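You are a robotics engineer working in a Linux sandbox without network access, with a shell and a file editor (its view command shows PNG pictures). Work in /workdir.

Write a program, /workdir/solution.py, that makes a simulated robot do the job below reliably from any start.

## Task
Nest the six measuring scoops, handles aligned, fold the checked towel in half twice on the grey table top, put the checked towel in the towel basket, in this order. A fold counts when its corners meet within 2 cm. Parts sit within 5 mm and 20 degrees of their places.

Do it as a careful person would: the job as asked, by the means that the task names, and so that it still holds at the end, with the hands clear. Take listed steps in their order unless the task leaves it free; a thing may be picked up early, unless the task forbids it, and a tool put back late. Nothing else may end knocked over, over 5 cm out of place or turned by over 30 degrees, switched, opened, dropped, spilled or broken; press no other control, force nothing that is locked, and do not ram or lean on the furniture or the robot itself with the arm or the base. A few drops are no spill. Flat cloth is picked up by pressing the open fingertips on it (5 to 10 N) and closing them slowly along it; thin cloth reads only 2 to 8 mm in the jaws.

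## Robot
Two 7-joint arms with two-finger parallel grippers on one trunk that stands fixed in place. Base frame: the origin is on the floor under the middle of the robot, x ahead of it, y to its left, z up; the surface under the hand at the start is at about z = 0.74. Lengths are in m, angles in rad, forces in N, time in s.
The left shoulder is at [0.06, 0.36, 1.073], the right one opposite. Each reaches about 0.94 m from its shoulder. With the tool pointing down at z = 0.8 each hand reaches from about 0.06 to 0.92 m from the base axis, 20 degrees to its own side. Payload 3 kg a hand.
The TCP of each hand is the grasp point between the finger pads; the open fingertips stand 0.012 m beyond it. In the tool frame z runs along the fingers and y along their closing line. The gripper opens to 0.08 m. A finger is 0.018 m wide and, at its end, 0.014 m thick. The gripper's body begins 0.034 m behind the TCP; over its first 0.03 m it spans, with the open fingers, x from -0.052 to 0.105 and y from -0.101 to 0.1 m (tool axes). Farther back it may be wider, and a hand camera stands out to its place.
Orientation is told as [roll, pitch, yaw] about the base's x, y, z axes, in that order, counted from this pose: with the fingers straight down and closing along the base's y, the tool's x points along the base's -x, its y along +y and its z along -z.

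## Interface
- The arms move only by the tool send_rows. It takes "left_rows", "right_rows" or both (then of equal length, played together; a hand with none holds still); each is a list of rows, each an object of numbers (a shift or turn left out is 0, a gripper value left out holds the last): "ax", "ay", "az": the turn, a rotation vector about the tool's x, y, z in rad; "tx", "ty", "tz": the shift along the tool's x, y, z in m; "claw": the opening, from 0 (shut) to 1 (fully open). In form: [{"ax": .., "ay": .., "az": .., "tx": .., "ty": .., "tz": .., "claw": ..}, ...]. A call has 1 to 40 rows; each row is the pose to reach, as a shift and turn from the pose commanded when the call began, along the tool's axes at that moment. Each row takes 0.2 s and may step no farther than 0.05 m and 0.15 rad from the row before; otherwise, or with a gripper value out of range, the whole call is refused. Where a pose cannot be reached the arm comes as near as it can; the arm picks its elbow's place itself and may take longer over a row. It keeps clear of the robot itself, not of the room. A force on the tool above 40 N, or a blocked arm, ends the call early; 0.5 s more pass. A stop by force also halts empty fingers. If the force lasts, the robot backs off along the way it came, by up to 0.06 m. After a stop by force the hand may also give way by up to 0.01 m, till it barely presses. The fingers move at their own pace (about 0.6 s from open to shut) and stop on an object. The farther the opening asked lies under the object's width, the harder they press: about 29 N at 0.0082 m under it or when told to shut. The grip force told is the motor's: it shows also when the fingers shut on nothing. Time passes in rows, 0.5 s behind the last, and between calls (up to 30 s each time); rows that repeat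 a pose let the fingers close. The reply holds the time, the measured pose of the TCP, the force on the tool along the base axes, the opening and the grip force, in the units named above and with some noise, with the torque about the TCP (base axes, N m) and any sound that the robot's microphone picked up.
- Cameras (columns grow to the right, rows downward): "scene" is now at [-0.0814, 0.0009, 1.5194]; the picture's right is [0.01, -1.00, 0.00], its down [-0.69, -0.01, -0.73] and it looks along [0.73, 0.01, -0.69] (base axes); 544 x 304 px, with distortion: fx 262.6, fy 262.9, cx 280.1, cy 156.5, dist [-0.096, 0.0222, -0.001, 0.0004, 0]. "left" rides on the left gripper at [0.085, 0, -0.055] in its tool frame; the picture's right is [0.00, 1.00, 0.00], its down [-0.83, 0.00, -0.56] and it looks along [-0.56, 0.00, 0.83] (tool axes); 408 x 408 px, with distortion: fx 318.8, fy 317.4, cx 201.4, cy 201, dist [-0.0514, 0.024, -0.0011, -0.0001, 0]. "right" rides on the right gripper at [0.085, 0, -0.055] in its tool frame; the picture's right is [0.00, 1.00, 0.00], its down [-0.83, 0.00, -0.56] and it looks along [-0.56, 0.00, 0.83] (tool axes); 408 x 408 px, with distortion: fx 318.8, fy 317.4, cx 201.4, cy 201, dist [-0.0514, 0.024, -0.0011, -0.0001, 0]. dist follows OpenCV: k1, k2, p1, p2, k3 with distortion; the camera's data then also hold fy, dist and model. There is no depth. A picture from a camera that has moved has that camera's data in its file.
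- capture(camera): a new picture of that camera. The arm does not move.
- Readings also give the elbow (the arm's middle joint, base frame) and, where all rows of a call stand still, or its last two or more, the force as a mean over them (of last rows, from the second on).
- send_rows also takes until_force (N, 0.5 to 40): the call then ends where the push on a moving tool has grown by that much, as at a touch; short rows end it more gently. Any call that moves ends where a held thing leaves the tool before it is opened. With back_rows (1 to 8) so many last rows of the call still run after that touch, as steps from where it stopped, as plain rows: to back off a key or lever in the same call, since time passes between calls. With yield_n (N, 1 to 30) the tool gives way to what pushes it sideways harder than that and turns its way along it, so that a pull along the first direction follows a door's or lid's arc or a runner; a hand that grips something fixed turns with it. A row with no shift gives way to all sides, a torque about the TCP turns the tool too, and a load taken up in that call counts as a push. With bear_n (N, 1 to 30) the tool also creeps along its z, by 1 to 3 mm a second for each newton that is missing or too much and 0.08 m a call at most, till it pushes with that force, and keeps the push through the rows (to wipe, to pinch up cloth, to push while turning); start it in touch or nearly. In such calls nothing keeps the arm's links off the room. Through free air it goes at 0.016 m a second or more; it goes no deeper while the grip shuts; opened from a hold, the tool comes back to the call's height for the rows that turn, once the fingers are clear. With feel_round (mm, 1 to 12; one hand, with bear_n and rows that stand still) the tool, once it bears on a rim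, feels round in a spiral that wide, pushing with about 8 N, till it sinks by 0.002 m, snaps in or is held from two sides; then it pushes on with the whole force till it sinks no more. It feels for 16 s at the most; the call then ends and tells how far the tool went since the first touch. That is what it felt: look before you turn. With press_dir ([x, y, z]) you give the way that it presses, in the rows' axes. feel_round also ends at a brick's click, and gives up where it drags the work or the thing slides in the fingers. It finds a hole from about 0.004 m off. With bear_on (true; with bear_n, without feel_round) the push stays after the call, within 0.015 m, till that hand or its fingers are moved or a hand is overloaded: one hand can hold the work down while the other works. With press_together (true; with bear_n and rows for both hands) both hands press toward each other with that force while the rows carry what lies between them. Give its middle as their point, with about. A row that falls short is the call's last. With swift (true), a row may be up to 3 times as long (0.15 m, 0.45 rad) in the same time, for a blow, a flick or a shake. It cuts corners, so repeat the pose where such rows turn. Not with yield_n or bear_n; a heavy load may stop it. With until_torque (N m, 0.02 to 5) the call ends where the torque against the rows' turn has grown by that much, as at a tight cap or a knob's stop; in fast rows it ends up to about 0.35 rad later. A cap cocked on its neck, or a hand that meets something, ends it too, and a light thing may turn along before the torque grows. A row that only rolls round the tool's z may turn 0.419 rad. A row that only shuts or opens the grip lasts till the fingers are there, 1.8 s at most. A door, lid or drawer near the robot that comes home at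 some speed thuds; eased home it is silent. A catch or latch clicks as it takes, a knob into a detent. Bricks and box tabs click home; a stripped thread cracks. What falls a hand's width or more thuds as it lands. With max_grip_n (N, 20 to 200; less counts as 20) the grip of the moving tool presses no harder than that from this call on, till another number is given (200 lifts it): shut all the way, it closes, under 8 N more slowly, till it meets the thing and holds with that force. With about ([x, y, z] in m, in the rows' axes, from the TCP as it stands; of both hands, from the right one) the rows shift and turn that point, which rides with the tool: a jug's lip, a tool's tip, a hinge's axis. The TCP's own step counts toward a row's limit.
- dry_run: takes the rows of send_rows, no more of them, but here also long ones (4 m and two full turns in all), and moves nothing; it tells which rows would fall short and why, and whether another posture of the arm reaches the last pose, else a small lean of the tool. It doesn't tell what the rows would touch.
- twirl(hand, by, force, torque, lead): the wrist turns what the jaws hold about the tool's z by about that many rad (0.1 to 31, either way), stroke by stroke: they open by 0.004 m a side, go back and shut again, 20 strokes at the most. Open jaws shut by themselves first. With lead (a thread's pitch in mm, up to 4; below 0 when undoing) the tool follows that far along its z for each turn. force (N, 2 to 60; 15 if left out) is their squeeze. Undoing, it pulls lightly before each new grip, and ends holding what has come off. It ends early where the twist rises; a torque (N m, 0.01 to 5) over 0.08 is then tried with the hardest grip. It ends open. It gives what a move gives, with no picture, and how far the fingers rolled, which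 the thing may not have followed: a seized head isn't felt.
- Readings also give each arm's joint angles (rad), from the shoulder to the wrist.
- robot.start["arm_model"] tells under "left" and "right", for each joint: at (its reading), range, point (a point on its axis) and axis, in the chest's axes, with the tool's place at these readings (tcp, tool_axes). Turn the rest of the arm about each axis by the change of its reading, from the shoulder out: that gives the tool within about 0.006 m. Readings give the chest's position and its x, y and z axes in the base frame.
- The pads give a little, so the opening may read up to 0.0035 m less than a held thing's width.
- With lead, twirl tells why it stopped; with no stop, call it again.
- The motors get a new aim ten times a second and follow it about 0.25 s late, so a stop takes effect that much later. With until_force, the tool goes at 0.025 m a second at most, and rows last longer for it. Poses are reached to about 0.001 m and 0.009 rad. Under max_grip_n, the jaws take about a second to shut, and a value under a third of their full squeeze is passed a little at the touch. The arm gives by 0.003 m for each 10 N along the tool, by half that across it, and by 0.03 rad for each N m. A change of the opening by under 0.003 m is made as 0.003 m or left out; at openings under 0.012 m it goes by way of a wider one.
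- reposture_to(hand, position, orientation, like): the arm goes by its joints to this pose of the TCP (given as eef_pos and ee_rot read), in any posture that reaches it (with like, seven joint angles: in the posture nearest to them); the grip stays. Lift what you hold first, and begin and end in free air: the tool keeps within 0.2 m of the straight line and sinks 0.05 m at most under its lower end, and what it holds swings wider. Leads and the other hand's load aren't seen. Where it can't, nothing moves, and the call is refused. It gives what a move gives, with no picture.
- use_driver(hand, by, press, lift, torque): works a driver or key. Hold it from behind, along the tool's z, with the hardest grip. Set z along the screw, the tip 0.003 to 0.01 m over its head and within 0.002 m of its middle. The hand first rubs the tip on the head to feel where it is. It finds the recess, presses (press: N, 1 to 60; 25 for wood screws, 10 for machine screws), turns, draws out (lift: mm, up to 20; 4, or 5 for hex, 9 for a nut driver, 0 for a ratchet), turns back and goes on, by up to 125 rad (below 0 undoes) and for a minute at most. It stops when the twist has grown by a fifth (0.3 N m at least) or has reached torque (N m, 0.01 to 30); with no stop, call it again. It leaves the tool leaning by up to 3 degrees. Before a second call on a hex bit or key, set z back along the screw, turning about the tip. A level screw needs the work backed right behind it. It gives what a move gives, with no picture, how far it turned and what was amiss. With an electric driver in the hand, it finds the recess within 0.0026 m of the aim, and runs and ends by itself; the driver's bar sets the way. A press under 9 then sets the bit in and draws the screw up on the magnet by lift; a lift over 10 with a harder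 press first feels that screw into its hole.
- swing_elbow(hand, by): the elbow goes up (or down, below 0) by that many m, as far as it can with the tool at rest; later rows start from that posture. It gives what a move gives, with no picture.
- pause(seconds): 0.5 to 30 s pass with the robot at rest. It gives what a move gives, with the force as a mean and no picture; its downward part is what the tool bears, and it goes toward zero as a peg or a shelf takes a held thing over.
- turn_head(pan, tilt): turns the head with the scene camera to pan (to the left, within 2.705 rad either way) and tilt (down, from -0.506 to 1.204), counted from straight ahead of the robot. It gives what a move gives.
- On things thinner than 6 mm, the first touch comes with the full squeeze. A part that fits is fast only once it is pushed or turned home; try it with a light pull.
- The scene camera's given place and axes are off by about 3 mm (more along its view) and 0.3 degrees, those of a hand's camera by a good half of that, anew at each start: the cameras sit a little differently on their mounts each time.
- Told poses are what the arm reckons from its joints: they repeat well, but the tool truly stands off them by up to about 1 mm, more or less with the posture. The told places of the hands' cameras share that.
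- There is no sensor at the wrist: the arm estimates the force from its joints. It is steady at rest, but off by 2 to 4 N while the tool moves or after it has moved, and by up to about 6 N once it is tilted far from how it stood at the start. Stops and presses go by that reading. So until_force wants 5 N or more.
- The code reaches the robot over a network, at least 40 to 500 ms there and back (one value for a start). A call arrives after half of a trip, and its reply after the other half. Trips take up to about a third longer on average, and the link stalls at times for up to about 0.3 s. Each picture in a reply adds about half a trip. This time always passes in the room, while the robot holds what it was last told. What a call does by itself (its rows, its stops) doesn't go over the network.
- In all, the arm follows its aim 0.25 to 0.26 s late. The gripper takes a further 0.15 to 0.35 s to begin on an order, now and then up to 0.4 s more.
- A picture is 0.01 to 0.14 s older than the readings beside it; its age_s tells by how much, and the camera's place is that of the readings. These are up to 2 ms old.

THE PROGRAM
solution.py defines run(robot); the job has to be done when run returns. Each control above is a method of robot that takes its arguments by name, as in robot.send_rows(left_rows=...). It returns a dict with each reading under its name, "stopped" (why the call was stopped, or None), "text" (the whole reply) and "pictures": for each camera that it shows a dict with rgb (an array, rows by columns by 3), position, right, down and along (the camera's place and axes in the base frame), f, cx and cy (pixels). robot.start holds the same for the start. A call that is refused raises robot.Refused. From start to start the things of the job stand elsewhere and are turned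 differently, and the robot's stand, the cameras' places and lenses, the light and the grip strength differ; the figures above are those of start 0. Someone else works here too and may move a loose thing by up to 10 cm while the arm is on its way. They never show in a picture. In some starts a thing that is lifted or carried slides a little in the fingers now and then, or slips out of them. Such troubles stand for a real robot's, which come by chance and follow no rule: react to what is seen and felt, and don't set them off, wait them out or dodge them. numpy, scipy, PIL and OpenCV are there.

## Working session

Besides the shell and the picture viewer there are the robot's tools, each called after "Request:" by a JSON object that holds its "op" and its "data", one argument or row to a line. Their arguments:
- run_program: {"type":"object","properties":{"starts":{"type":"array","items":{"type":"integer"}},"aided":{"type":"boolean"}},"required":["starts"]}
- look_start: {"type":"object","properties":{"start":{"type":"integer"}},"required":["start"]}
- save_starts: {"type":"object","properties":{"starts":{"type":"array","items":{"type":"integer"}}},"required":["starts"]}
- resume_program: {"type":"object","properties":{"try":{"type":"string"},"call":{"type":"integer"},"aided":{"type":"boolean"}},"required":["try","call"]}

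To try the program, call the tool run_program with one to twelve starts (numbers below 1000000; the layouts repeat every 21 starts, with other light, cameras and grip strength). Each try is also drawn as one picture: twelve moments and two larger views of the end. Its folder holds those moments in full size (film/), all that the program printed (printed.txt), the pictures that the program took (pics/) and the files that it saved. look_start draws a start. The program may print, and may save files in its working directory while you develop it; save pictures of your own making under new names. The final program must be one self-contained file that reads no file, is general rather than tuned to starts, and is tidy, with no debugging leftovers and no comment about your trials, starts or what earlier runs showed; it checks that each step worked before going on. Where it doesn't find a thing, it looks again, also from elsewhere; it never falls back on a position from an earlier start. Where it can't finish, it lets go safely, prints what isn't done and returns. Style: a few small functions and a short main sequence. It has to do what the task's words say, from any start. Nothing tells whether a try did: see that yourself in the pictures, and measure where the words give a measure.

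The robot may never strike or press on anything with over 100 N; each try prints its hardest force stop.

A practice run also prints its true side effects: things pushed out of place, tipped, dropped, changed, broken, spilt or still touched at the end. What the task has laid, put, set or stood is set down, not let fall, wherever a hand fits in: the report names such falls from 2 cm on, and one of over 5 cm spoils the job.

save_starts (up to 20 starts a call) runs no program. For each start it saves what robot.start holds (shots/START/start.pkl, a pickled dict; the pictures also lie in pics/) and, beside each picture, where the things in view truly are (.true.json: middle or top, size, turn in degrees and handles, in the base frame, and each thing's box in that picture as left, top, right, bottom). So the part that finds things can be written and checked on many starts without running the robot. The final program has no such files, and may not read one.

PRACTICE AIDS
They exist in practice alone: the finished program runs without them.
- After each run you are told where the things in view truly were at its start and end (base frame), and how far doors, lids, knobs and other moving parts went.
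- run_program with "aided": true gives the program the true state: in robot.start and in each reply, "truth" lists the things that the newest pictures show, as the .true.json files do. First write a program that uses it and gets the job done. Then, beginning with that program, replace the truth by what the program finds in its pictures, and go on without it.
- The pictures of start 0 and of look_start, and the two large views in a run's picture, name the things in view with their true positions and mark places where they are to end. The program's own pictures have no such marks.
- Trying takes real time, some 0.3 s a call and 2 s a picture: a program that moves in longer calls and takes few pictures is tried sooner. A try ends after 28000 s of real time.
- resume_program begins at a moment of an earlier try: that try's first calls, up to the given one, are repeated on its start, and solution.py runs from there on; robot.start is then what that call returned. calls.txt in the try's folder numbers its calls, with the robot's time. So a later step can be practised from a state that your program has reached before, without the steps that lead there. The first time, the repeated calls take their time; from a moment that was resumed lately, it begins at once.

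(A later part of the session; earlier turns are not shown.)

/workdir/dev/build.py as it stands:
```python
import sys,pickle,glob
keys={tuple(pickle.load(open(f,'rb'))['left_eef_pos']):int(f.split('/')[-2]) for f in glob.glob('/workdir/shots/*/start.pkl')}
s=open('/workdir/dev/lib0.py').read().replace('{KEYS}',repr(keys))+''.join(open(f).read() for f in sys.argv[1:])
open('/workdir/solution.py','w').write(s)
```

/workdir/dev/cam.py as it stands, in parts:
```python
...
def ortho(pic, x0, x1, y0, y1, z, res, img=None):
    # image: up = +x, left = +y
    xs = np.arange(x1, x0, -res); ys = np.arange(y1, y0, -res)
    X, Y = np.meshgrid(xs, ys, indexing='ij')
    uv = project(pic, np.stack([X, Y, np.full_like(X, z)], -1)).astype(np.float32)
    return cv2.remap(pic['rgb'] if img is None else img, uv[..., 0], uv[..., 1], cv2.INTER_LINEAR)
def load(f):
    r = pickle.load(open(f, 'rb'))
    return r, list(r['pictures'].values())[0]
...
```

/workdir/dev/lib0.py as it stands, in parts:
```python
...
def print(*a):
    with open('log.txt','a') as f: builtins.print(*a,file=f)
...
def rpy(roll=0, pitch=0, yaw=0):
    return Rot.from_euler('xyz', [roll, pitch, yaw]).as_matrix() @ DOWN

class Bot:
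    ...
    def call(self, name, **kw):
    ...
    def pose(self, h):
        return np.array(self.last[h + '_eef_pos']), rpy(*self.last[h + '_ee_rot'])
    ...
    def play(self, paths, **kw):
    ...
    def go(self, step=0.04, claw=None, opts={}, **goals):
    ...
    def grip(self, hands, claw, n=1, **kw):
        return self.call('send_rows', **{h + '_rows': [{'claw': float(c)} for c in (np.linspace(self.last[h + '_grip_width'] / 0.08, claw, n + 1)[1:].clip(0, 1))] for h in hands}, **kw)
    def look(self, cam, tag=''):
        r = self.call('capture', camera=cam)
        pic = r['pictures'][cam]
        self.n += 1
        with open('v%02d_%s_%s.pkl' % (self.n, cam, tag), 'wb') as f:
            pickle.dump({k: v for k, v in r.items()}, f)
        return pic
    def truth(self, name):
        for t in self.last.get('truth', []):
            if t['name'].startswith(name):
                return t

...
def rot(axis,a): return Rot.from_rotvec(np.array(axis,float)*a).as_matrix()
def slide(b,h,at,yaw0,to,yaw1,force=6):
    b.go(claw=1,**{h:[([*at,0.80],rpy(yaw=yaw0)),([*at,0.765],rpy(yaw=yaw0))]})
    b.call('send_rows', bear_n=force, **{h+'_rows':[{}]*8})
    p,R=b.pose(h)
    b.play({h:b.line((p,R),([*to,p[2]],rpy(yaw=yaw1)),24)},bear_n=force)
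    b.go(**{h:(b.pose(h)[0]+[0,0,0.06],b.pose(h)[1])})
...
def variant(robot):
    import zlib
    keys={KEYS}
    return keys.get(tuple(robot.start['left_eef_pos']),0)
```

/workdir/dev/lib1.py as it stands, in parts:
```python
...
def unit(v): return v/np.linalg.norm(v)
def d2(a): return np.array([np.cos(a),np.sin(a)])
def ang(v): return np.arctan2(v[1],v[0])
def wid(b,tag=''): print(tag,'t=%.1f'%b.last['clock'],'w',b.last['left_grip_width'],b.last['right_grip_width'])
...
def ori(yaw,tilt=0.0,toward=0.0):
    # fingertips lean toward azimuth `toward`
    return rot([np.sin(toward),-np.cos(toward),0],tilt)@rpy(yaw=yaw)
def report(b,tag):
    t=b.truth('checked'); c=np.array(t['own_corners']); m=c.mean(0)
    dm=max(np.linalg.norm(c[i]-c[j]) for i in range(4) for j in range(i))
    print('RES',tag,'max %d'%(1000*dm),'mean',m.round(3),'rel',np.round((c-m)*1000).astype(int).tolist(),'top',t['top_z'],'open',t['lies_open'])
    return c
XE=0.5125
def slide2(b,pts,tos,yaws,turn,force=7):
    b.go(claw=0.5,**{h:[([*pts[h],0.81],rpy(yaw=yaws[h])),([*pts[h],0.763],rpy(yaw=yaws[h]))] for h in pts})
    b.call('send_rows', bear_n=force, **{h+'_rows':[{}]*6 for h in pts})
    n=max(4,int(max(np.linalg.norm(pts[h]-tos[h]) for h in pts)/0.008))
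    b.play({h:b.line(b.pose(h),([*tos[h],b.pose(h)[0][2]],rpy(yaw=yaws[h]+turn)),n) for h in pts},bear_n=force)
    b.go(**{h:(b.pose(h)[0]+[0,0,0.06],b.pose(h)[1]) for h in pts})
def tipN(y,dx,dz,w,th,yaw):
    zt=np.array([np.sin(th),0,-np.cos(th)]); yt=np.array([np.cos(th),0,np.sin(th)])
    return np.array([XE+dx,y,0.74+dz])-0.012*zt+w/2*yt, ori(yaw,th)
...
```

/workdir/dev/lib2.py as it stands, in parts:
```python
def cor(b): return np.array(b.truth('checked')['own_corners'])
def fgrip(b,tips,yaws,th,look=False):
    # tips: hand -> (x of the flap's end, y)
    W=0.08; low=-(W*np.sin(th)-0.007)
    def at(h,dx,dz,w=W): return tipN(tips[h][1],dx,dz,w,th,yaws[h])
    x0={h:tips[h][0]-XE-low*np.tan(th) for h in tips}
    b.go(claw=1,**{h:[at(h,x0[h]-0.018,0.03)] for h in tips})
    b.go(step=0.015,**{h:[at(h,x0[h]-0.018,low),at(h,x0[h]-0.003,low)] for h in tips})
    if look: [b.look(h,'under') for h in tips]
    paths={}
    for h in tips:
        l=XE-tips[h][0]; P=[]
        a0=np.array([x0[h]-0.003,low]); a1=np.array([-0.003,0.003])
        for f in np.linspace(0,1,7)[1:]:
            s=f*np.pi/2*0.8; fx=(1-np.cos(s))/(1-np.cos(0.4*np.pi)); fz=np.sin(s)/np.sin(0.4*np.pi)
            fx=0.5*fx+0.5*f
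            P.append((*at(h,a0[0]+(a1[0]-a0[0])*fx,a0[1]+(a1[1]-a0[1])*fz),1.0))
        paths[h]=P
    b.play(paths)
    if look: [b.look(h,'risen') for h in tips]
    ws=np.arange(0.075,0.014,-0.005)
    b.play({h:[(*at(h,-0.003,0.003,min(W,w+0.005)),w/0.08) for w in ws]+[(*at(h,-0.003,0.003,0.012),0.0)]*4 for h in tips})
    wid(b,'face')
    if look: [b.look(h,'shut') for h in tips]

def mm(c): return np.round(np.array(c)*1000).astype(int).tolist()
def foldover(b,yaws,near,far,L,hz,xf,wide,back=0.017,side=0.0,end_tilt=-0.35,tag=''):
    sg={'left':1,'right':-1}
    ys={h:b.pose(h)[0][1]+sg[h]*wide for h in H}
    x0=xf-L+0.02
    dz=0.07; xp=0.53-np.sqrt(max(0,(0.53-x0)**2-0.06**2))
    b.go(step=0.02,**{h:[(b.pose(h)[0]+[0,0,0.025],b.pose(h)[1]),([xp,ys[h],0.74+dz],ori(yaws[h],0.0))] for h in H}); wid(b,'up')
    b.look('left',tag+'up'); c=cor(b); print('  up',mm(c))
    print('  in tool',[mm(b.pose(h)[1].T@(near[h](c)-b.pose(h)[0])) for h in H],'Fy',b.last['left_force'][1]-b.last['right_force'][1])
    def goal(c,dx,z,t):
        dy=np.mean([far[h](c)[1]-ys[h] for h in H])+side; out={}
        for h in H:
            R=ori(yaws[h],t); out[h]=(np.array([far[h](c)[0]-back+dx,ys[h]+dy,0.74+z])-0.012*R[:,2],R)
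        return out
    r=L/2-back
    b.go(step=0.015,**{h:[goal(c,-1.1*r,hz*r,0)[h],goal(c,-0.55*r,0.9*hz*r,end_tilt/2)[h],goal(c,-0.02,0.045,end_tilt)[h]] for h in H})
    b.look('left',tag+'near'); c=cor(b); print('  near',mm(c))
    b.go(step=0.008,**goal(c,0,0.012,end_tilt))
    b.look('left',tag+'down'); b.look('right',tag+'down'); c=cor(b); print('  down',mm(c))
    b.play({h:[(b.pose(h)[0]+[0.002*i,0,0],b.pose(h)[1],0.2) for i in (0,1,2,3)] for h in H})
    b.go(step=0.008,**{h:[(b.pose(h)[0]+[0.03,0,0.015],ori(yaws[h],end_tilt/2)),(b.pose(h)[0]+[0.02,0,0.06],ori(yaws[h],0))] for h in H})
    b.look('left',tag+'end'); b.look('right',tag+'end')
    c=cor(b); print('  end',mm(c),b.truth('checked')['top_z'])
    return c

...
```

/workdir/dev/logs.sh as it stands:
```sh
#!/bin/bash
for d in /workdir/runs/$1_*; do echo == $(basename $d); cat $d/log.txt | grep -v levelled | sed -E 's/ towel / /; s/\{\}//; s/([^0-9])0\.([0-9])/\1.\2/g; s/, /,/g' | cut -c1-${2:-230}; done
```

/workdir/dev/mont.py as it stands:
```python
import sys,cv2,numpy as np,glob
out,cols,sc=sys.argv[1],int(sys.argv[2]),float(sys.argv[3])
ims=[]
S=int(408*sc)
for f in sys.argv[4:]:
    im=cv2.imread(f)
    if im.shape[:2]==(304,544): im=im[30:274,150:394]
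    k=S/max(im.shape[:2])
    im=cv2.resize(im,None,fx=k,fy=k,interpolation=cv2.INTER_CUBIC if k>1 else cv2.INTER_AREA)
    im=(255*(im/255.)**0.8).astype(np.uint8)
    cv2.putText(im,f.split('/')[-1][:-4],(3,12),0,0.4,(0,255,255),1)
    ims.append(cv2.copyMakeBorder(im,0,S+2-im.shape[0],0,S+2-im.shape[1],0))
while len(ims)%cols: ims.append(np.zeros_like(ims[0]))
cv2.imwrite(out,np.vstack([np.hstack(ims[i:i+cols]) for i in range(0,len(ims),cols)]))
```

```bash
cd /workdir && dev/logs.sh 023 170; for s in 0 2 6 7; do ls runs/023_start$s/pics/*.png | tail -7; done | xargs python3 dev/mont.py dev/m.png 7 0.5
```

```text
== 023_start0
VARIANT .8 .01 .02 .8 1
slid [[501,161,739],[504,-262,741],[821,-270,741],[817,153,742]]
face t=23.1 w .0022 .0018
up t=24.9 w .002 .0018
  up [[437,157,815],[437,-261,812],[715,-266,741],[704,158,742]]
  in tool [[-7,0,-8],[-10,-1,-2]] Fy -6.300000000000001
  near [[671,164,804],[680,-255,798],[713,-265,741],[706,158,742]]
  down [[694,165,770],[698,-254,765],[705,-266,741],[708,157,742]]
  end [[712,165,742],[712,-252,742],[705,-267,741],[708,155,741]] .756
RES1 [4,10,1] [7,15,1]
slid2 [[924,-97,742],[514,-81,742],[499,-75,741],[915,-92,741]]
face t=75.5 w .0027 .0034
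up t=78.1 w .0027 .0027
  up [[741,-91,742],[360,-79,802],[360,-72,813],[732,-87,741]]
  in tool [[-137,-2,8],[8,1,-6]] Fy -6.9
  near [[744,-90,742],[701,-88,792],[702,-82,802],[734,-86,741]]
MISS .027 n=6 left hand out of reach,approached as far as the arm can: row 3 (row 3: the arm would meet the other arm; short by .007 m and .0 rad)
  down [[748,-89,742],[712,-88,775],[714,-81,786],[738,-85,741]]
  end [[748,-89,742],[735,-86,744],[739,-82,746],[738,-85,741]] .764
RES f2 max 13 mean [ .74  -.086  .743] rel [[8,-3,-1],[-5,0,1],[-1,4,3],[-2,1,-2]] top .764 open .27
STOP send_rows stopped in row 5 (left hand): the arm was blocked (forearm on something outside); the commanded pose is now the measured one
STOP send_rows stopped in row 2 (left hand): the arm was blocked (forearm on something outside); the commanded pose is now the measured one
RES slid3 max 12 mean [ .706 -.086  .743] rel [[7,-3,-1],[-5,-1,1],[-2,4,3],[-2,1,-2]] top .764 open .26
face t=118.1 w .0799 .005
RES gripped max 20 mean [ .695 -.088  .743] rel [[11,-5,-1],[-7,-1,1],[-6,5,3],[1,0,-2]] top .771 open .26
lifted t=121.6 w .0799 .0034
RES hang max 46 mean [ .53 -.07  .81] rel [[-11,-2,-18],[3,-6,11],[25,9,8],[-18,-3,-1]] top 1.025 open .07
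RES laid max 25 mean [ .794 -.513  .747] rel [[17,-5,-2],[-7,-1,2],[-1,12,2],[-8,-7,-2]] top .791 open .24
RES final max 25 mean [ .783 -.513  .747] rel [[17,-5,-2],[-7,-1,2],[-1,12,2],[-8,-7,-2]] top .77 open .27
== 023_start2
VARIANT .65 .01 .02 .8 2
slid [[501,111,739],[500,-311,740],[816,-323,741],[817,101,742]]
face t=20.4 w .0025 .0023
up t=22.5 w .0021 .0019
  up [[437,108,815],[435,-308,814],[705,-321,741],[705,102,742]]
  in tool [[-8,0,-7],[-8,-1,-6]] Fy -5.7
  near [[672,109,803],[672,-307,801],[705,-321,741],[705,102,742]]
  down [[693,109,769],[692,-307,769],[705,-320,741],[706,101,742]]
  end [[710,112,742],[714,-303,741],[704,-319,741],[706,103,741]] .757
RES1 [4,9,1] [10,16,0]
MISS .007 n=2 
slid2 [[923,-139,742],[514,-127,741],[498,-116,739],[913,-135,741]]
face t=76.5 w .0032 .0029
up t=79.3 w .0032 .0027
  up [[741,-148,742],[360,-124,802],[360,-114,813],[731,-144,741]]
  in tool [[-138,-1,9],[6,1,-5]] Fy -7.9
  near [[746,-145,742],[701,-149,790],[703,-138,801],[736,-141,741]]
MISS .011 n=6 left hand out of reach,approached as far as the arm can: row 5 (row 5: the arm is stretched; short by .004 m and .0 rad)
  down [[750,-144,742],[721,-146,764],[723,-136,776],[740,-140,741]]
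STOP send_rows stopped in row 6 (left hand): the arm was blocked (arm near the other arm); the commanded pose is now the measured one
  end [[750,-144,742],[739,-146,745],[746,-136,745],[740,-140,741]] .764
RES f2 max 12 mean [ .744 -.142  .743] rel [[6,-2,-1],[-5,-4,2],[2,6,2],[-4,2,-2]] top .764 open .26
STOP send_rows stopped in row 6 (left hand): the arm was blocked (forearm on something outside); the commanded pose is now the measured one
RES turned3 max 11 mean [ .536 -.162  .743] rel [[-6,-3,-1],[1,7,2],[2,-5,2],[4,1,-2]] top .764 open .27
RES slid3 max 12 mean [ .493 -.16   .742] rel [[-7,-3,-1],[1,7,2],[2,-5,3],[4,1,-2]] top .764 open .27
face t=141.9 w .08 .0078
RES gripped max 18 mean [ .508 -.161  .767] rel [[-3,-3,4],[-1,6,3],[2,-4,6],[2,1,-12]] top .773 open .26
lifted t=146.2 w .08 .0044
RES hang max 17 mean [ .539 -.161  1.064] rel [[-1,-3,5],[0,6,2],[1,-3,4],[-1,1,-12]] top 1.069 open .1
MISS .041 n=26 right hand out of reach,approached as far as the arm can: row 25 (row 25: the arm is stretched; short by .021 m and .017 rad)
MISS .359 n=31 right hand out of reach,approached as far as the arm can: row 2 (row 2: the arm is stretched; short by .015 m and .017 rad)
RES laid max 18 mean [ .82  -.554  1.05 ] rel [[-2,-2,5],[4,5,2],[-1,-4,5],[0,2,-12]] top 1.055 open .09
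MISS .014 n=11 right hand out of reach,approached as far as the arm can: row 10 (row 10: the arm is stretched; short by .007 m and .0 rad)
RES final max 38 mean [ .706 -.485  .748] rel [[1,15,-2],[11,7,0],[7,-3,2],[-18,-19,-1]] top .805 open .2
== 023_start6
VARIANT .65 .007 .02 .7 1
slid [[501,210,739],[499,-212,740],[816,-224,741],[817,200,742]]
face t=19.0 w .0026 .0022
up t=21.0 w .0019 .0019
  up [[436,206,815],[437,-207,815],[706,-221,741],[703,202,742]]
  in tool [[-7,1,-7],[-6,0,-7]] Fy -.8
  near [[670,205,801],[673,-210,804],[706,-221,741],[702,201,742]]
  down [[689,205,770],[693,-210,769],[708,-220,741],[702,201,742]]
  end [[707,209,743],[716,-204,742],[708,-220,741],[702,203,741]] .757
RES1 [5,6,2] [8,16,1]
slid2 [[931,-81,743],[517,-87,742],[502,-79,741],[924,-76,741]]
face t=78.8 w .0029 .0037
up t=81.7 w .0027 .0026
  up [[740,-97,743],[361,-87,799],[361,-78,812],[732,-93,741]]
  in tool [[-140,-1,11],[9,0,-4]] Fy -4.300000000000001
MISS .015 n=28 left hand out of reach,approached as far as the arm can: row 28 (row 28: the arm would meet the other arm; short by .015 m and .017 rad)
  near [[742,-96,742],[700,-99,787],[703,-90,800],[733,-92,741]]
MISS .050 n=7 left hand out of reach,approached as far as the arm can: row 1 (row 1: the arm would meet the other arm; short by .004 m and .0 rad)
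  down [[742,-96,742],[703,-98,782],[706,-89,795],[733,-92,741]]
  end [[742,-96,742],[724,-99,743],[732,-92,746],[733,-92,741]] .769
RES f2 max 18 mean [ .733 -.095  .743] rel [[9,-1,-1],[-9,-4,0],[-1,3,3],[0,3,-2]] top .769 open .26
STOP send_rows stopped in row 8 (left hand): the arm was blocked (forearm on something outside); the commanded pose is now the measured one
RES slid3 max 18 mean [ .708 -.095  .743] rel [[9,-1,-1],[-9,-4,0],[-2,3,3],[0,3,-2]] top .769 open .27
face t=128.5 w .0795 .011
RES gripped max 22 mean [ .702 -.095  .744] rel [[12,-1,-1],[-10,-4,0],[-6,2,2],[3,3,-3]] top .772 open .26
lifted t=132.8 w .0795 .011
RES hang max 161 mean [ .55  -.026  .766] rel [[-66,24,-65],[80,58,-25],[12,-32,53],[-24,-50,35]] top 1.02 open .14
RES laid max 216 mean [ .806 -.37   .76 ] rel [[-48,137,6],[50,-10,21],[-8,-56,-13],[7,-71,-15]] top .785 open .3
RES final max 217 mean [ .795 -.37   .76 ] rel [[-48,137,5],[50,-9,22],[-8,-56,-13],[7,-72,-15]] top .786 open .31
== 023_start7
VARIANT .8 .007 .02 .7 2
slid [[501,261,739],[500,-162,740],[816,-173,741],[817,251,742]]
face t=17.4 w .0021 .002
up t=19.4 w .0019 .0019
  up [[437,256,815],[437,-158,815],[705,-170,741],[704,252,742]]
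  in tool [[-6,0,-7],[-6,0,-6]] Fy -7.1
  near [[670,257,801],[671,-158,803],[706,-171,741],[703,252,742]]
  down [[691,255,770],[694,-160,770],[708,-170,741],[701,251,742]]
  end [[712,250,742],[711,-166,742],[709,-172,741],[700,249,741]] .757
RES1 [12,1,1] [2,6,1]
slid2 [[923,-63,742],[507,-81,742],[501,-80,741],[921,-51,741]]
face t=83.2 w .0026 .003
up t=85.8 w .0026 .0026
  up [[732,-86,742],[362,-82,810],[362,-80,813],[731,-74,741]]
  in tool [[-138,0,-2],[13,0,-4]] Fy -6.3
  near [[732,-86,742],[698,-81,798],[698,-79,801],[731,-74,741]]
MISS .037 n=5 left hand out of reach,approached as far as the arm can: row 1 (row 1: the arm would meet the other arm; short by .007 m and .0 rad)
  down [[732,-86,742],[702,-81,791],[702,-79,794],[731,-74,741]]
MISS .050 n=11 left hand out of reach,approached as far as the arm can: row 4 (row 4: the arm would meet the other arm; short by .003 m and .017 rad)
  end [[732,-86,743],[727,-76,744],[728,-73,746],[731,-74,741]] .772
RES f2 max 13 mean [ .73  -.077  .744] rel [[2,-9,-1],[-3,1,0],[-2,4,2],[1,3,-3]] top .772 open .27
STOP send_rows stopped in row 13 (left hand): the arm was blocked (forearm on something outside); the commanded pose is now the measured one
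RES turned3 max 14 mean [ .538 -.012  .744] rel [[-8,5,-1],[2,1,0],[4,-2,2],[1,-4,-3]] top .771 open .27
RES slid3 max 14 mean [ .492 -.011  .742] rel [[-7,5,-3],[3,0,2],[4,-2,3],[1,-4,-3]] top .771 open .27
face t=142.1 w .08 .0068
RES gripped max 19 mean [ .507 -.01   .769] rel [[-3,5,6],[0,0,2],[1,-2,3],[1,-5,-10]] top .775 open .25
lifted t=146.3 w .08 .0041
RES hang max 18 mean [ .54  -.013  1.065] rel [[-1,5,6],[1,1,1],[2,-1,2],[-1,-4,-10]] top 1.071 open .1
RES laid max 19 mean [ .624 -.268  .782] rel [[1,6,7],[0,-1,2],[0,-2,2],[-1,-4,-10]] top .789 open .25
RES final max 12 mean [ .6   -.246  .748] rel [[-4,7,-1],[2,-1,1],[2,-2,3],[2,-4,-3]] top .779 open .26
```

View /workdir/dev/m.png

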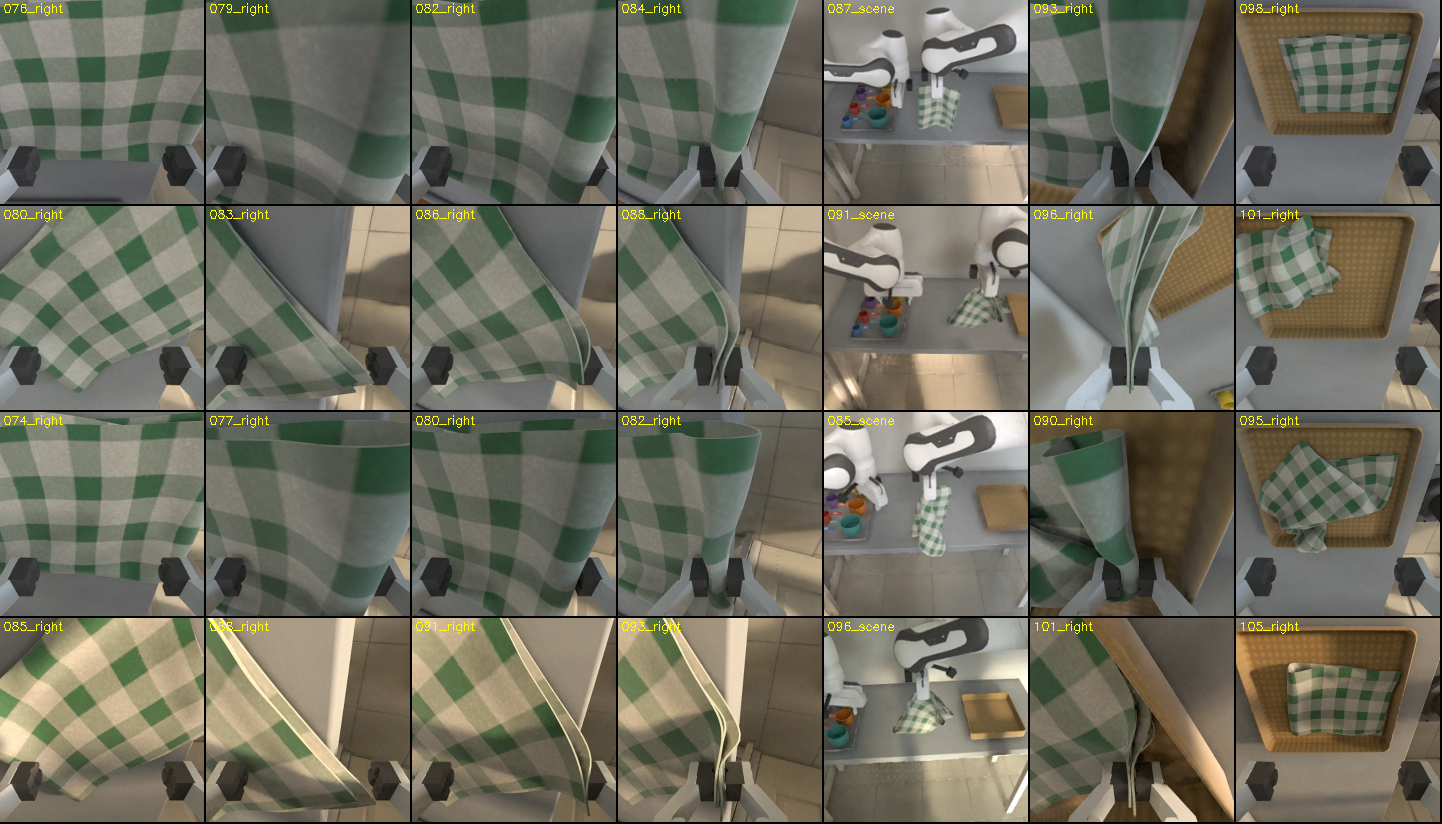

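```bash
cd /workdir && python3 - <<'E'
import re,ast
for l in open('runs/023_start7/arm.txt').read().splitlines()[:50]:
    t=l.split()[0]; a=[ast.literal_eval(x) for x in re.findall(r'\[[^\]]*\]',l)]
    f=lambda v:' '.join('%.2f'%x for x in v).replace('0.','.')
    s='%s L %s yaw %.1f el %s q %s | R %s yaw %.1f el %s'%(t,f(a[0]),a[1][2],f(a[2]),f(a[3]),f(a[4]),a[5][2],f(a[6]))
    key=(tuple(a[2]),tuple(a[6]))
    if 'last' in dir() and max(abs(x-y) for u,v in zip(key,last) for x,y in zip(u,v))<0.025: continue
    last=key; print(s)
E
```

```text
3.3 L .60 .23 .76 yaw 1.4 el .30 .31 1.29 q .18 .59 .05 2.15 -.06 .41 1.68 | R .64 -.11 .76 yaw -1.2 el .30 -.24 1.26
8.2 L .57 .22 .81 yaw 1.3 el .26 .32 1.33 q .19 .42 .07 2.28 -.07 .44 1.62 | R .57 -.12 .81 yaw -1.3 el .25 -.25 1.31
9.7 L .53 .25 .80 yaw 1.5 el .24 .27 1.33 q .59 .42 -.34 2.62 -.16 -.23 1.92 | R .52 -.15 .80 yaw -1.5 el .21 -.21 1.32
11.5 L .54 .25 .74 yaw 1.5 el .29 .26 1.29 q .46 .60 -.17 2.52 .07 -.31 1.71 | R .54 -.15 .74 yaw -1.5 el .25 -.20 1.28
19.4 L .44 .25 .81 yaw 1.4 el .19 .31 1.37 q .50 .18 -.18 2.73 .13 .25 1.64 | R .44 -.15 .81 yaw -1.4 el .18 -.25 1.36
24.3 L .67 .25 .80 yaw 1.5 el .33 .29 1.24 q .30 .78 -.17 1.60 .20 1.12 1.50 | R .67 -.15 .80 yaw -1.5 el .32 -.23 1.22
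26.3 L .69 .25 .76 yaw 1.5 el .35 .29 1.20 q .29 .91 -.16 1.47 .20 1.13 1.50 | R .69 -.15 .76 yaw -1.5 el .34 -.23 1.18
31.4 L .71 .25 .82 yaw 1.4 el .31 .28 1.27 q .35 .69 -.20 1.76 .19 .71 1.50 | R .72 -.16 .82 yaw -1.4 el .30 -.22 1.24
35.6 L .55 .32 .95 yaw -0.0 el .14 .35 1.39 q .15 .01 -.07 2.40 .00 .73 .08 | R .64 .04 .86 yaw -0.0 el .27 -.19 1.26
39.0 L .55 .32 .95 yaw -0.0 el .14 .35 1.39 q .15 .01 -.07 2.40 .00 .73 .08 | R .64 .04 .84 yaw 1.6 el .30 -.22 1.25
41.0 L .55 .32 .95 yaw -0.0 el .15 .35 1.39 q .15 .01 -.07 2.40 .00 .73 .08 | R .64 .04 .77 yaw 1.6 el .32 -.21 1.20
48.7 L .55 .32 .95 yaw -0.0 el .15 .35 1.39 q .15 .01 -.07 2.40 .00 .73 .08 | R .74 .04 .75 yaw 0.0 el .34 -.19 1.08
49.8 L .55 .32 .95 yaw -0.0 el .15 .35 1.39 q .15 .01 -.07 2.40 .00 .73 .08 | R .74 .04 .81 yaw 0.0 el .33 -.19 1.12
51.8 L .55 .32 .95 yaw -0.0 el .14 .35 1.39 q .15 .01 -.07 2.40 .00 .73 .08 | R .65 .04 .77 yaw 0.0 el .30 -.18 1.20
59.4 L .55 .32 .95 yaw -0.0 el .15 .35 1.39 q .15 .01 -.07 2.40 .00 .73 .08 | R .62 .00 .75 yaw 0.0 el .29 -.19 1.23
60.5 L .55 .32 .95 yaw 0.0 el .15 .35 1.39 q .15 .01 -.07 2.40 .00 .73 .08 | R .62 -.00 .81 yaw 0.0 el .28 -.20 1.26
64.1 L .55 .32 .95 yaw -0.0 el .15 .35 1.39 q .15 .01 -.07 2.40 .00 .73 .08 | R .62 .00 .75 yaw 0.1 el .29 -.19 1.23
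70.6 L .55 .32 .95 yaw 0.0 el .15 .35 1.39 q .15 .01 -.07 2.40 .00 .73 .08 | R .62 -.00 .81 yaw 0.0 el .28 -.20 1.26
74.0 L .52 .14 .88 yaw -1.6 el .20 .31 1.36 q .26 .21 .18 2.36 -.06 .58 -1.09 | R .52 -.13 .88 yaw 1.6 el .20 -.31 1.36
75.5 L .53 .05 .80 yaw -1.6 el .22 .21 1.31 q .87 .52 -.34 2.30 -.72 .07 -.25 | R .53 -.07 .80 yaw 1.6 el .22 -.21 1.31
77.3 L .54 .05 .74 yaw -1.6 el .25 .18 1.27 q .87 .69 -.36 2.20 -.72 -.03 -.22 | R .54 -.07 .74 yaw 1.6 el .25 -.18 1.27
83.2 L .51 .05 .76 yaw -1.6 el .23 .18 1.29 q .97 .63 -.43 2.29 -.75 -.04 -.16 | R .51 -.06 .76 yaw 1.6 el .22 -.17 1.28
85.8 L .36 .06 .81 yaw -1.6 el .19 .27 1.36 q .48 .25 .26 2.62 -.23 .30 -.62 | R .36 -.07 .81 yaw 1.6 el .18 -.28 1.36
94.8 L .70 .06 .79 yaw -1.6 el .39 .36 1.07 q -.26 1.55 1.38 1.15 -1.27 1.57 -.71 | R .70 -.07 .80 yaw 1.6 el .35 -.27 1.18
98.6 L .70 .06 .80 yaw -1.6 el .38 .36 1.04 q -.26 1.66 1.53 1.11 -1.44 1.66 -.71 | R .71 -.07 .79 yaw 1.6 el .36 -.27 1.16
102.8 L .60 .15 .92 yaw -1.6 el .32 .54 1.14 q -.86 1.36 1.59 1.99 -1.38 1.50 -.45 | R .64 -.08 .92 yaw 1.6 el .27 -.29 1.32
106.1 L .56 .28 .97 yaw -0.2 el .22 .62 1.19 q -1.29 1.24 1.72 2.24 -1.23 1.48 .76 | R .64 -.08 .92 yaw 1.6 el .27 -.29 1.32
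110.7 L .56 .28 .97 yaw -0.2 el .22 .62 1.19 q -1.29 1.24 1.72 2.24 -1.23 1.48 .76 | R .63 -.00 .86 yaw -2.9 el .32 -.30 1.26
111.9 L .56 .28 .97 yaw -0.2 el .22 .62 1.19 q -1.29 1.24 1.72 2.24 -1.23 1.48 .76 | R .63 -.01 .77 yaw -2.9 el .35 -.28 1.21
119.6 L .56 .28 .97 yaw -0.2 el .22 .62 1.19 q -1.29 1.24 1.72 2.24 -1.23 1.48 .76 | R .66 -.01 .76 yaw 0.9 el .32 -.22 1.21
120.6 L .56 .28 .97 yaw -0.2 el .22 .62 1.19 q -1.29 1.24 1.72 2.24 -1.23 1.48 .76 | R .66 -.01 .81 yaw 0.9 el .31 -.22 1.24
122.8 L .56 .28 .97 yaw -0.2 el .22 .62 1.19 q -1.29 1.24 1.72 2.24 -1.23 1.48 .76 | R .66 -.01 .77 yaw 1.6 el .33 -.24 1.21
131.7 L .56 .28 .97 yaw -0.2 el .22 .62 1.19 q -1.29 1.24 1.72 2.24 -1.23 1.48 .76 | R .61 -.01 .81 yaw 1.6 el .30 -.25 1.26
134.0 L .56 .28 .97 yaw -0.2 el .22 .62 1.19 q -1.29 1.24 1.72 2.24 -1.23 1.48 .76 | R .51 -.01 .80 yaw 1.6 el .21 -.19 1.30
135.8 L .56 .28 .97 yaw -0.2 el .22 .62 1.19 q -1.29 1.24 1.72 2.24 -1.23 1.48 .76 | R .52 -.01 .74 yaw 1.6 el .24 -.17 1.27
```

```bash
cd /workdir/dev && python3 - <<'E'
from cam import *
import glob
rows=[]
for s in (0,2,6):
  out=[]
  for pat,i in (('left_f1near',3),('right_f1down',2),('left_f2near',0),('right_f2down',0)):
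    f=glob.glob('../runs/023_start%d/v*_%s.pkl'%(s,pat))[0]
    r,p=load(f); c=np.array([t for t in r['truth'] if t['name'].startswith('check')][0]['own_corners'])[i]
    if pat=='left_f2near': c=c+[0,0.15,0]
    im=ortho(p,c[0]-0.08,c[0]+0.08,c[1]-0.08,c[1]+0.08,0.742,0.00065)[:246,:246]
    im=(255*(im/255.)**0.7).astype(np.uint8); cv2.circle(im,(123,123),4,(255,0,0))
    out.append(im[:,:,::-1])
  rows.append(np.hstack(out))
cv2.imwrite('m.png',np.vstack(rows))
E
```

```text
(no output)
```

View /workdir/dev/m.png

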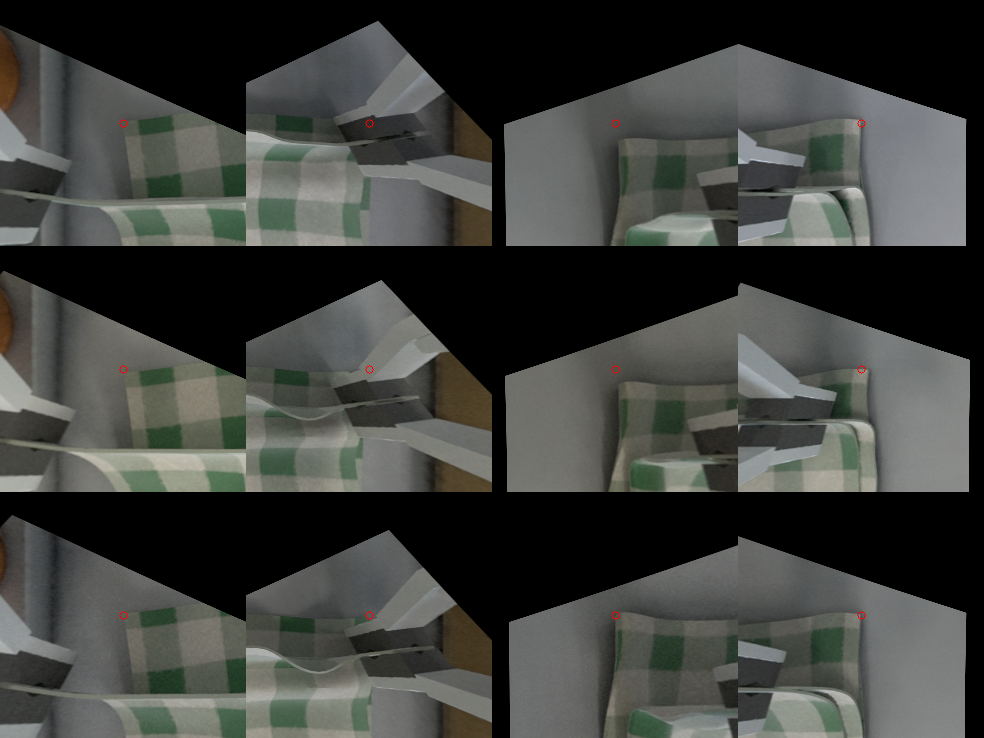

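```bash
cd /workdir && python3 - <<'E'
s=open('/workdir/dev/lib2.py').read()
s=s[:s.index('def foldover')]
s=s.replace("def fgrip(b,tips,yaws,th,look=False):","def fgrip(b,tips,yaws,th,look=False,lean=0.0):")
s=s.replace("    def at(h,dx,dz,w=W): return tipN(tips[h][1],dx,dz,w,th,yaws[h])","""    def at(h,dx,dz,w=W):
        R=rot([1,0,0],-SG[h]*lean)@ori(yaws[h],th); yt=R[:,1]*np.sign(R[0,1])
        return np.array([XE+dx,tips[h][1],0.74+dz])-0.012*R[:,2]+w/2*yt,R""").replace("-0.003,0.003","-0.004,0.004")
s="SG={'left':1,'right':-1}\n"+s+'''
def foldover(b,yaws,near,far,L,hz,xf,wide,back=0.017,side=0.0,end_tilt=-0.35,lean=0.0,tag=''):
    def O(h,t): return rot([1,0,0],-SG[h]*lean)@ori(yaws[h],t)
    def P(h,x,y,z,t): return np.array([x,y,0.74+z])-0.012*O(h,t)[:,2],O(h,t)
    ys={h:(b.pose(h)[0]+0.012*b.pose(h)[1][:,2])[1]+SG[h]*wide for h in H}
    x0=xf-L+0.02
    xp=0.53-np.sqrt(max(0,(0.53-x0)**2-0.06**2))
    b.go(step=0.02,**{h:[(b.pose(h)[0]+[0,0,0.025],b.pose(h)[1]),P(h,xp,ys[h],0.058,0)] for h in H}); wid(b,'up')
    b.look('left',tag+'up'); c=cor(b); print('  up',mm(c))
    print('  in tool',[mm(b.pose(h)[1].T@(near[h](c)-b.pose(h)[0])) for h in H],'Fy %.1f'%(b.last['left_force'][1]-b.last['right_force'][1]))
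    def goal(c,dx,z,t,relax=0):
        dy=np.mean([far[h](c)[1]-ys[h] for h in H])+side
        return {h:P(h,far[h](c)[0]-back+dx,ys[h]+dy-SG[h]*relax,z,t) for h in H}
    r=L/2-back
    b.go(step=0.015,**{h:[goal(c,-1.1*r,hz*r,0)[h],goal(c,-0.55*r,0.9*hz*r,0)[h],goal(c,-0.04,0.07,0)[h]] for h in H})
    b.look('left',tag+'near'); b.look('right',tag+'near'); c=cor(b); print('  near',mm(c))
    b.go(step=0.008,**{h:[goal(c,-0.015,0.04,end_tilt)[h],goal(c,0,0.012,end_tilt,0.002)[h]] for h in H})
    b.play({h:[(b.pose(h)[0]+[0.002*i,0,0],b.pose(h)[1],0.2) for i in (0,1,2,3)] for h in H})
    b.go(step=0.008,**{h:[(b.pose(h)[0]+[0.03,0,0.015],O(h,end_tilt/2)),(b.pose(h)[0]+[0.02,0,0.06],O(h,0))] for h in H})
def topview(b,tag,x,y,hgt=0.48):
    R=ori(np.pi,0.59,0.0); p=np.array([x,y,0.74+hgt])-R@[0.085,0,-0.055]
    q,Q=b.pose('right')
    b.go(right=[(q+[0,0,0.08],Q),((q+p)/2,rpy(yaw=1.6)),(p,R)],claw=0)
    b.look('right',tag); return cor(b)
def come(b,xy,yaw):
    b.go(right=[([0.6,xy[1],1.0],rpy(yaw=1.6)),([*xy,0.86],rpy(yaw=yaw))],claw=1)
def fold_both(b,yt,hz1,side,back1,hz2,lean):
    over=0.013; th=0.36
    Y={'left':1.5,'right':-1.5}
    park=lambda: b.go(left=([0.45,yt+0.33,1.0],rpy(yaw=0.5)))
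    park(); c=topview(b,'T0',0.68,yt)[:,:2]
    u=unit(c[0]-c[1]); n=np.array([u[1],-u[0]]); a=ang(n); L=np.linalg.norm(c[0]-c[1])
    pts={'left':c[0]-0.04*u+0.075*n,'right':c[1]+0.04*u+0.075*n}
    tos={'left':np.array([XE-over+0.075,yt+0.01+L/2-0.04]),'right':np.array([XE-over+0.075,yt+0.01-L/2+0.04])}
    come(b,pts['right'],0.0)
    b.go(**{h:([*pts[h],0.88],rpy(yaw=0.87*Y[h]+a)) for h in H})
    slide2(b,pts,tos,{h:0.87*Y[h]+a for h in H},-a)
    b.go(**{h:([0.52,b.pose(h)[0][1]+SG[h]*0.02,0.86],rpy(yaw=Y[h])) for h in H},claw=1)
    b.look('left','pre1'); b.look('right','pre1')
    c=cor(b); print('slid',mm(c))
    fgrip(b,{'left':(c[0,0],c[0,1]-0.015),'right':(c[1,0],c[1,1]+0.015)},Y,th)
    foldover(b,Y,{'left':lambda c:c[0],'right':lambda c:c[1]},{'left':lambda c:c[3],'right':lambda c:c[2]},0.316,hz1,0.715,0.005,back=back1,side=side,tag='f1')
    b.go(left=([0.6,yt+0.2,0.92],rpy(yaw=1.0))); park(); c=topview(b,'T1',0.66,yt)
    print('RES1',mm(c[0]-c[3]),mm(c[1]-c[2]))
    c=c[:,:2]; A=(c[0]+c[3])/2; B=(c[1]+c[2])/2; u=unit(A-B); n=np.array([u[1],-u[0]]); a=ang(n)
    M=(A+B)/2-0.07*n
    come(b,M,1.57+a)
    slide(b,'right',M,1.57+a,np.array([0.74,yt]),0.0,force=7)
    yc=np.clip(0,yt-0.07,yt+0.07)
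    c=topview(b,'T2',0.68,yt)[:,:2]; A=(c[0]+c[3])/2; B=(c[1]+c[2])/2; u=unit(A-B); v=np.array([-u[1],u[0]]); a=ang(u)
    P=c[2]+0.12*u+0.076*v
    come(b,P,a)
    slide(b,'right',P,a,np.array([XE-over+0.12,yc]),0.0,force=7)
    c=topview(b,'T3',0.66,yc); Y={'left':-1.57,'right':1.57}; print('slid2',mm(c))
    y0=(c[1,1]+c[2,1])/2
    b.go(left=([0.52,y0+0.17,0.88],rot([1,0,0],-lean)@rpy(yaw=-1.57)),right=([0.52,y0-0.02,0.88],rot([1,0,0],lean)@rpy(yaw=1.57)),claw=1)
    b.look('left','pre2'); b.look('right','pre2')
    fgrip(b,{'left':(c[2,0],y0+0.135),'right':(c[2,0],y0+0.015)},Y,th,lean=lean)
    farp=lambda c:(c[0]+c[3])/2
    foldover(b,Y,{'left':lambda c:c[1],'right':lambda c:c[2]},{'left':lambda c:farp(c)+[0,0.15,0],'right':farp},0.423,hz2,0.74,0.002,back=0.015,end_tilt=-0.25,lean=lean,tag='f2')
    b.go(left=([0.60,yc+0.15,0.92],rot([1,0,0],-lean)@rpy(yaw=-1.57)),right=([0.64,yc-0.12,0.92],rpy(yaw=1.57)),claw=1)
    park(); print('elbow',b.last['left_elbow'])
    topview(b,'T4',0.64,yc,0.40); report(b,'f2')
def to_basket(b,yt):
    S=cor(b).mean(0)[:2]
    M=S+[-0.10,0.072]; turn=-np.pi-ang(S-M)
    come(b,M,0.9-turn)
    to=np.array([0.68,yt-0.05])
    slide(b,'right',M,0.9-turn,to,0.9,force=7); M=to
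    topview(b,'T5',0.64,yt-0.05,0.40); S=cor(b).mean(0)[:2]; a=ang(M-S)
    to=np.array([XE-0.020+np.linalg.norm(M-S),yt-0.05])
    come(b,M,1.57+a); slide(b,'right',M,1.57+a,to,1.57,force=7)
    topview(b,'B0',0.66,yt-0.33,0.42)
    topview(b,'T6',0.62,yt-0.05,0.40); c=report(b,'slid3')
    b.go(right=([0.52,c[:,1].mean()-0.03,0.88],rpy(yaw=1.57)),claw=1); b.look('right','pre3')
    fgrip(b,{'right':(c[:,0].min(),c[:,1].mean())},{'right':1.57},0.36)
    h='right'; Y=1.57; phi=-0.645; L=0.245; drag=0.02
    p=b.pose(h)[0]
    b.go(step=0.02,right=[(p+[0,0,0.03],b.pose(h)[1]),([0.54,p[1],0.74+L+0.07],ori(Y))]); wid(b,'lifted')
    b.look('right','hang'); report(b,'hang')
    end=np.array([0.723-0.08,yt-0.38+0.06]); d=d2(phi)
    b.go(step=0.02,right=([*(end+(L-0.04+drag)*d),0.74+L+0.07],ori(Y+phi,0.2,0)))
    b.call('pause',seconds=1)
    b.go(step=0.015,right=[([*(end+(L-0.04+drag)*d),0.744+L],ori(Y+phi,0.2,0)),([*(end+(0.42*L+drag)*d),0.744+0.62*L],ori(Y+phi,0.2,phi)),([*(end+drag*d),0.744+0.07],ori(Y+phi,0.2,phi)),([*end,0.744+0.026],ori(Y+phi,0.2,phi))])
    p,R=b.pose(h)
    b.play({h:[(p-0.002*i*np.r_[d,0],R,0.3) for i in range(4)]})
    b.go(step=0.008,right=[(p+[*(-0.018*d),0.02],R),(p+[*(-0.02*d),0.08],R)])
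    topview(b,'B1',0.66,yt-0.36,0.42); report(b,'final'); print(b.truth('towel b'))
SC=[('teal',.133,.044),('orange',.126,.039),('yellow',.118,.0335),('purple',.111,.0285),('red',.103,.023),('blue',.096,.018)]
def strue(b,i):
    t=b.truth(SC[i][0]); a=np.radians(t['yaw']); return np.array(t['middle'][:2])-(SC[i][1]/2-SC[i][2])*d2(a),a,t['middle'][2]
def sview(b,c,a,tag,z=0.95):
    R=ori(a,0.35,a+np.pi); b.go(left=(np.array([*c,z])-R@[0.085,0,-0.055],R),claw=0.45); b.look('left',tag)
def scoops(b,yt):
    b.go(left=([0.55,yt+0.33,1.02],rpy(yaw=0))); b.look('left','S')
    tr=[strue(b,i) for i in range(6)]; C,A,_=tr[0]
    for i in range(1,6):
        c,a,_=tr[i]; g=[0,0.058,0.058,0.055,0.05,0.036][i]
        sview(b,C,A,'nest%d'%i)
        if abs(a-A)>2: b.go(left=([*c,0.93],rpy(yaw=0)))
        sview(b,c,a,'src%d'%i)
        G=c+g*d2(a); R=rpy(yaw=a)
        b.go(left=([*G,0.87],R)); b.look('left','over%d'%i)
        b.go(step=0.02,left=([*G,0.7935-0.006+0.012],R))
        b.grip(['left'],0.0,max_grip_n=25); w=b.last['left_grip_width']
        b.look('left','grip%d'%i)
        zc=0.7995+0.003*i+0.062
        b.go(step=0.02,left=([*G,zc],R)); G=C+g*d2(A)
        if abs(a-A)>2: b.go(step=0.02,left=[([*(C+g*d2(0)),zc],rpy(yaw=0))])
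        b.go(step=0.02,left=([*G,zc],rpy(yaw=A))); b.look('left','hand%d'%i)
        c2,a2,z2=strue(b,i)
        b.go(step=0.005,opts=dict(until_force=6),left=([*G,0.7995+0.003*i+0.002],rpy(yaw=A))); z=b.pose('left')[0][2]; F=b.last['left_force']
        b.grip(['left'],0.33); b.go(step=0.02,left=([*G,0.86],rpy(yaw=A))); b.look('left','put%d'%i)
        c3,a3,z3=strue(b,i)
        print(i,'w',w,'held',mm(c2-C),round(np.degrees(a2-A),1),'z',z,F,'put',mm(c3-C),round(np.degrees(a3-A),1),z3)
    sview(b,C,A,'nest6'); b.grip(['left'],1,max_grip_n=200)
def mm(c): return np.round(np.array(c)*1000).astype(int).tolist()
'''
open('/workdir/dev/lib3.py','w').write(s)
E
cat > dev/e15.py <<'E'
def run(robot):
    b = Bot(robot)
    k=variant(robot)
    yt=b.truth('grey')['top'][1]
    b.go(left=([0.5,0.25,1.1],rpy()),right=([0.5,-0.25,1.1],rpy()))
    b.look('left','O'); b.look('right','O'); b.look('scene','O')
    scoops(b,yt)
    fold_both(b,yt,0.75,0.008,0.022,0.75,0.15)
    to_basket(b,yt)
E
python3 dev/build.py dev/lib1.py dev/lib3.py dev/e15.py; python3 - <<'E'
import cv2,numpy as np,glob
ims=[]
for s in range(40):
    f=glob.glob('/workdir/shots/%d/pics/*left.png'%s)[0]; im=cv2.resize(cv2.imread(f),(130,130),interpolation=cv2.INTER_AREA); cv2.putText(im,str(s),(3,14),0,0.5,(0,255,255),1); ims.append(im)
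cv2.imwrite('/workdir/dev/m.png',np.vstack([np.hstack(ims[i:i+10]) for i in range(0,40,10)]))
E
```

```text
(no output)
```

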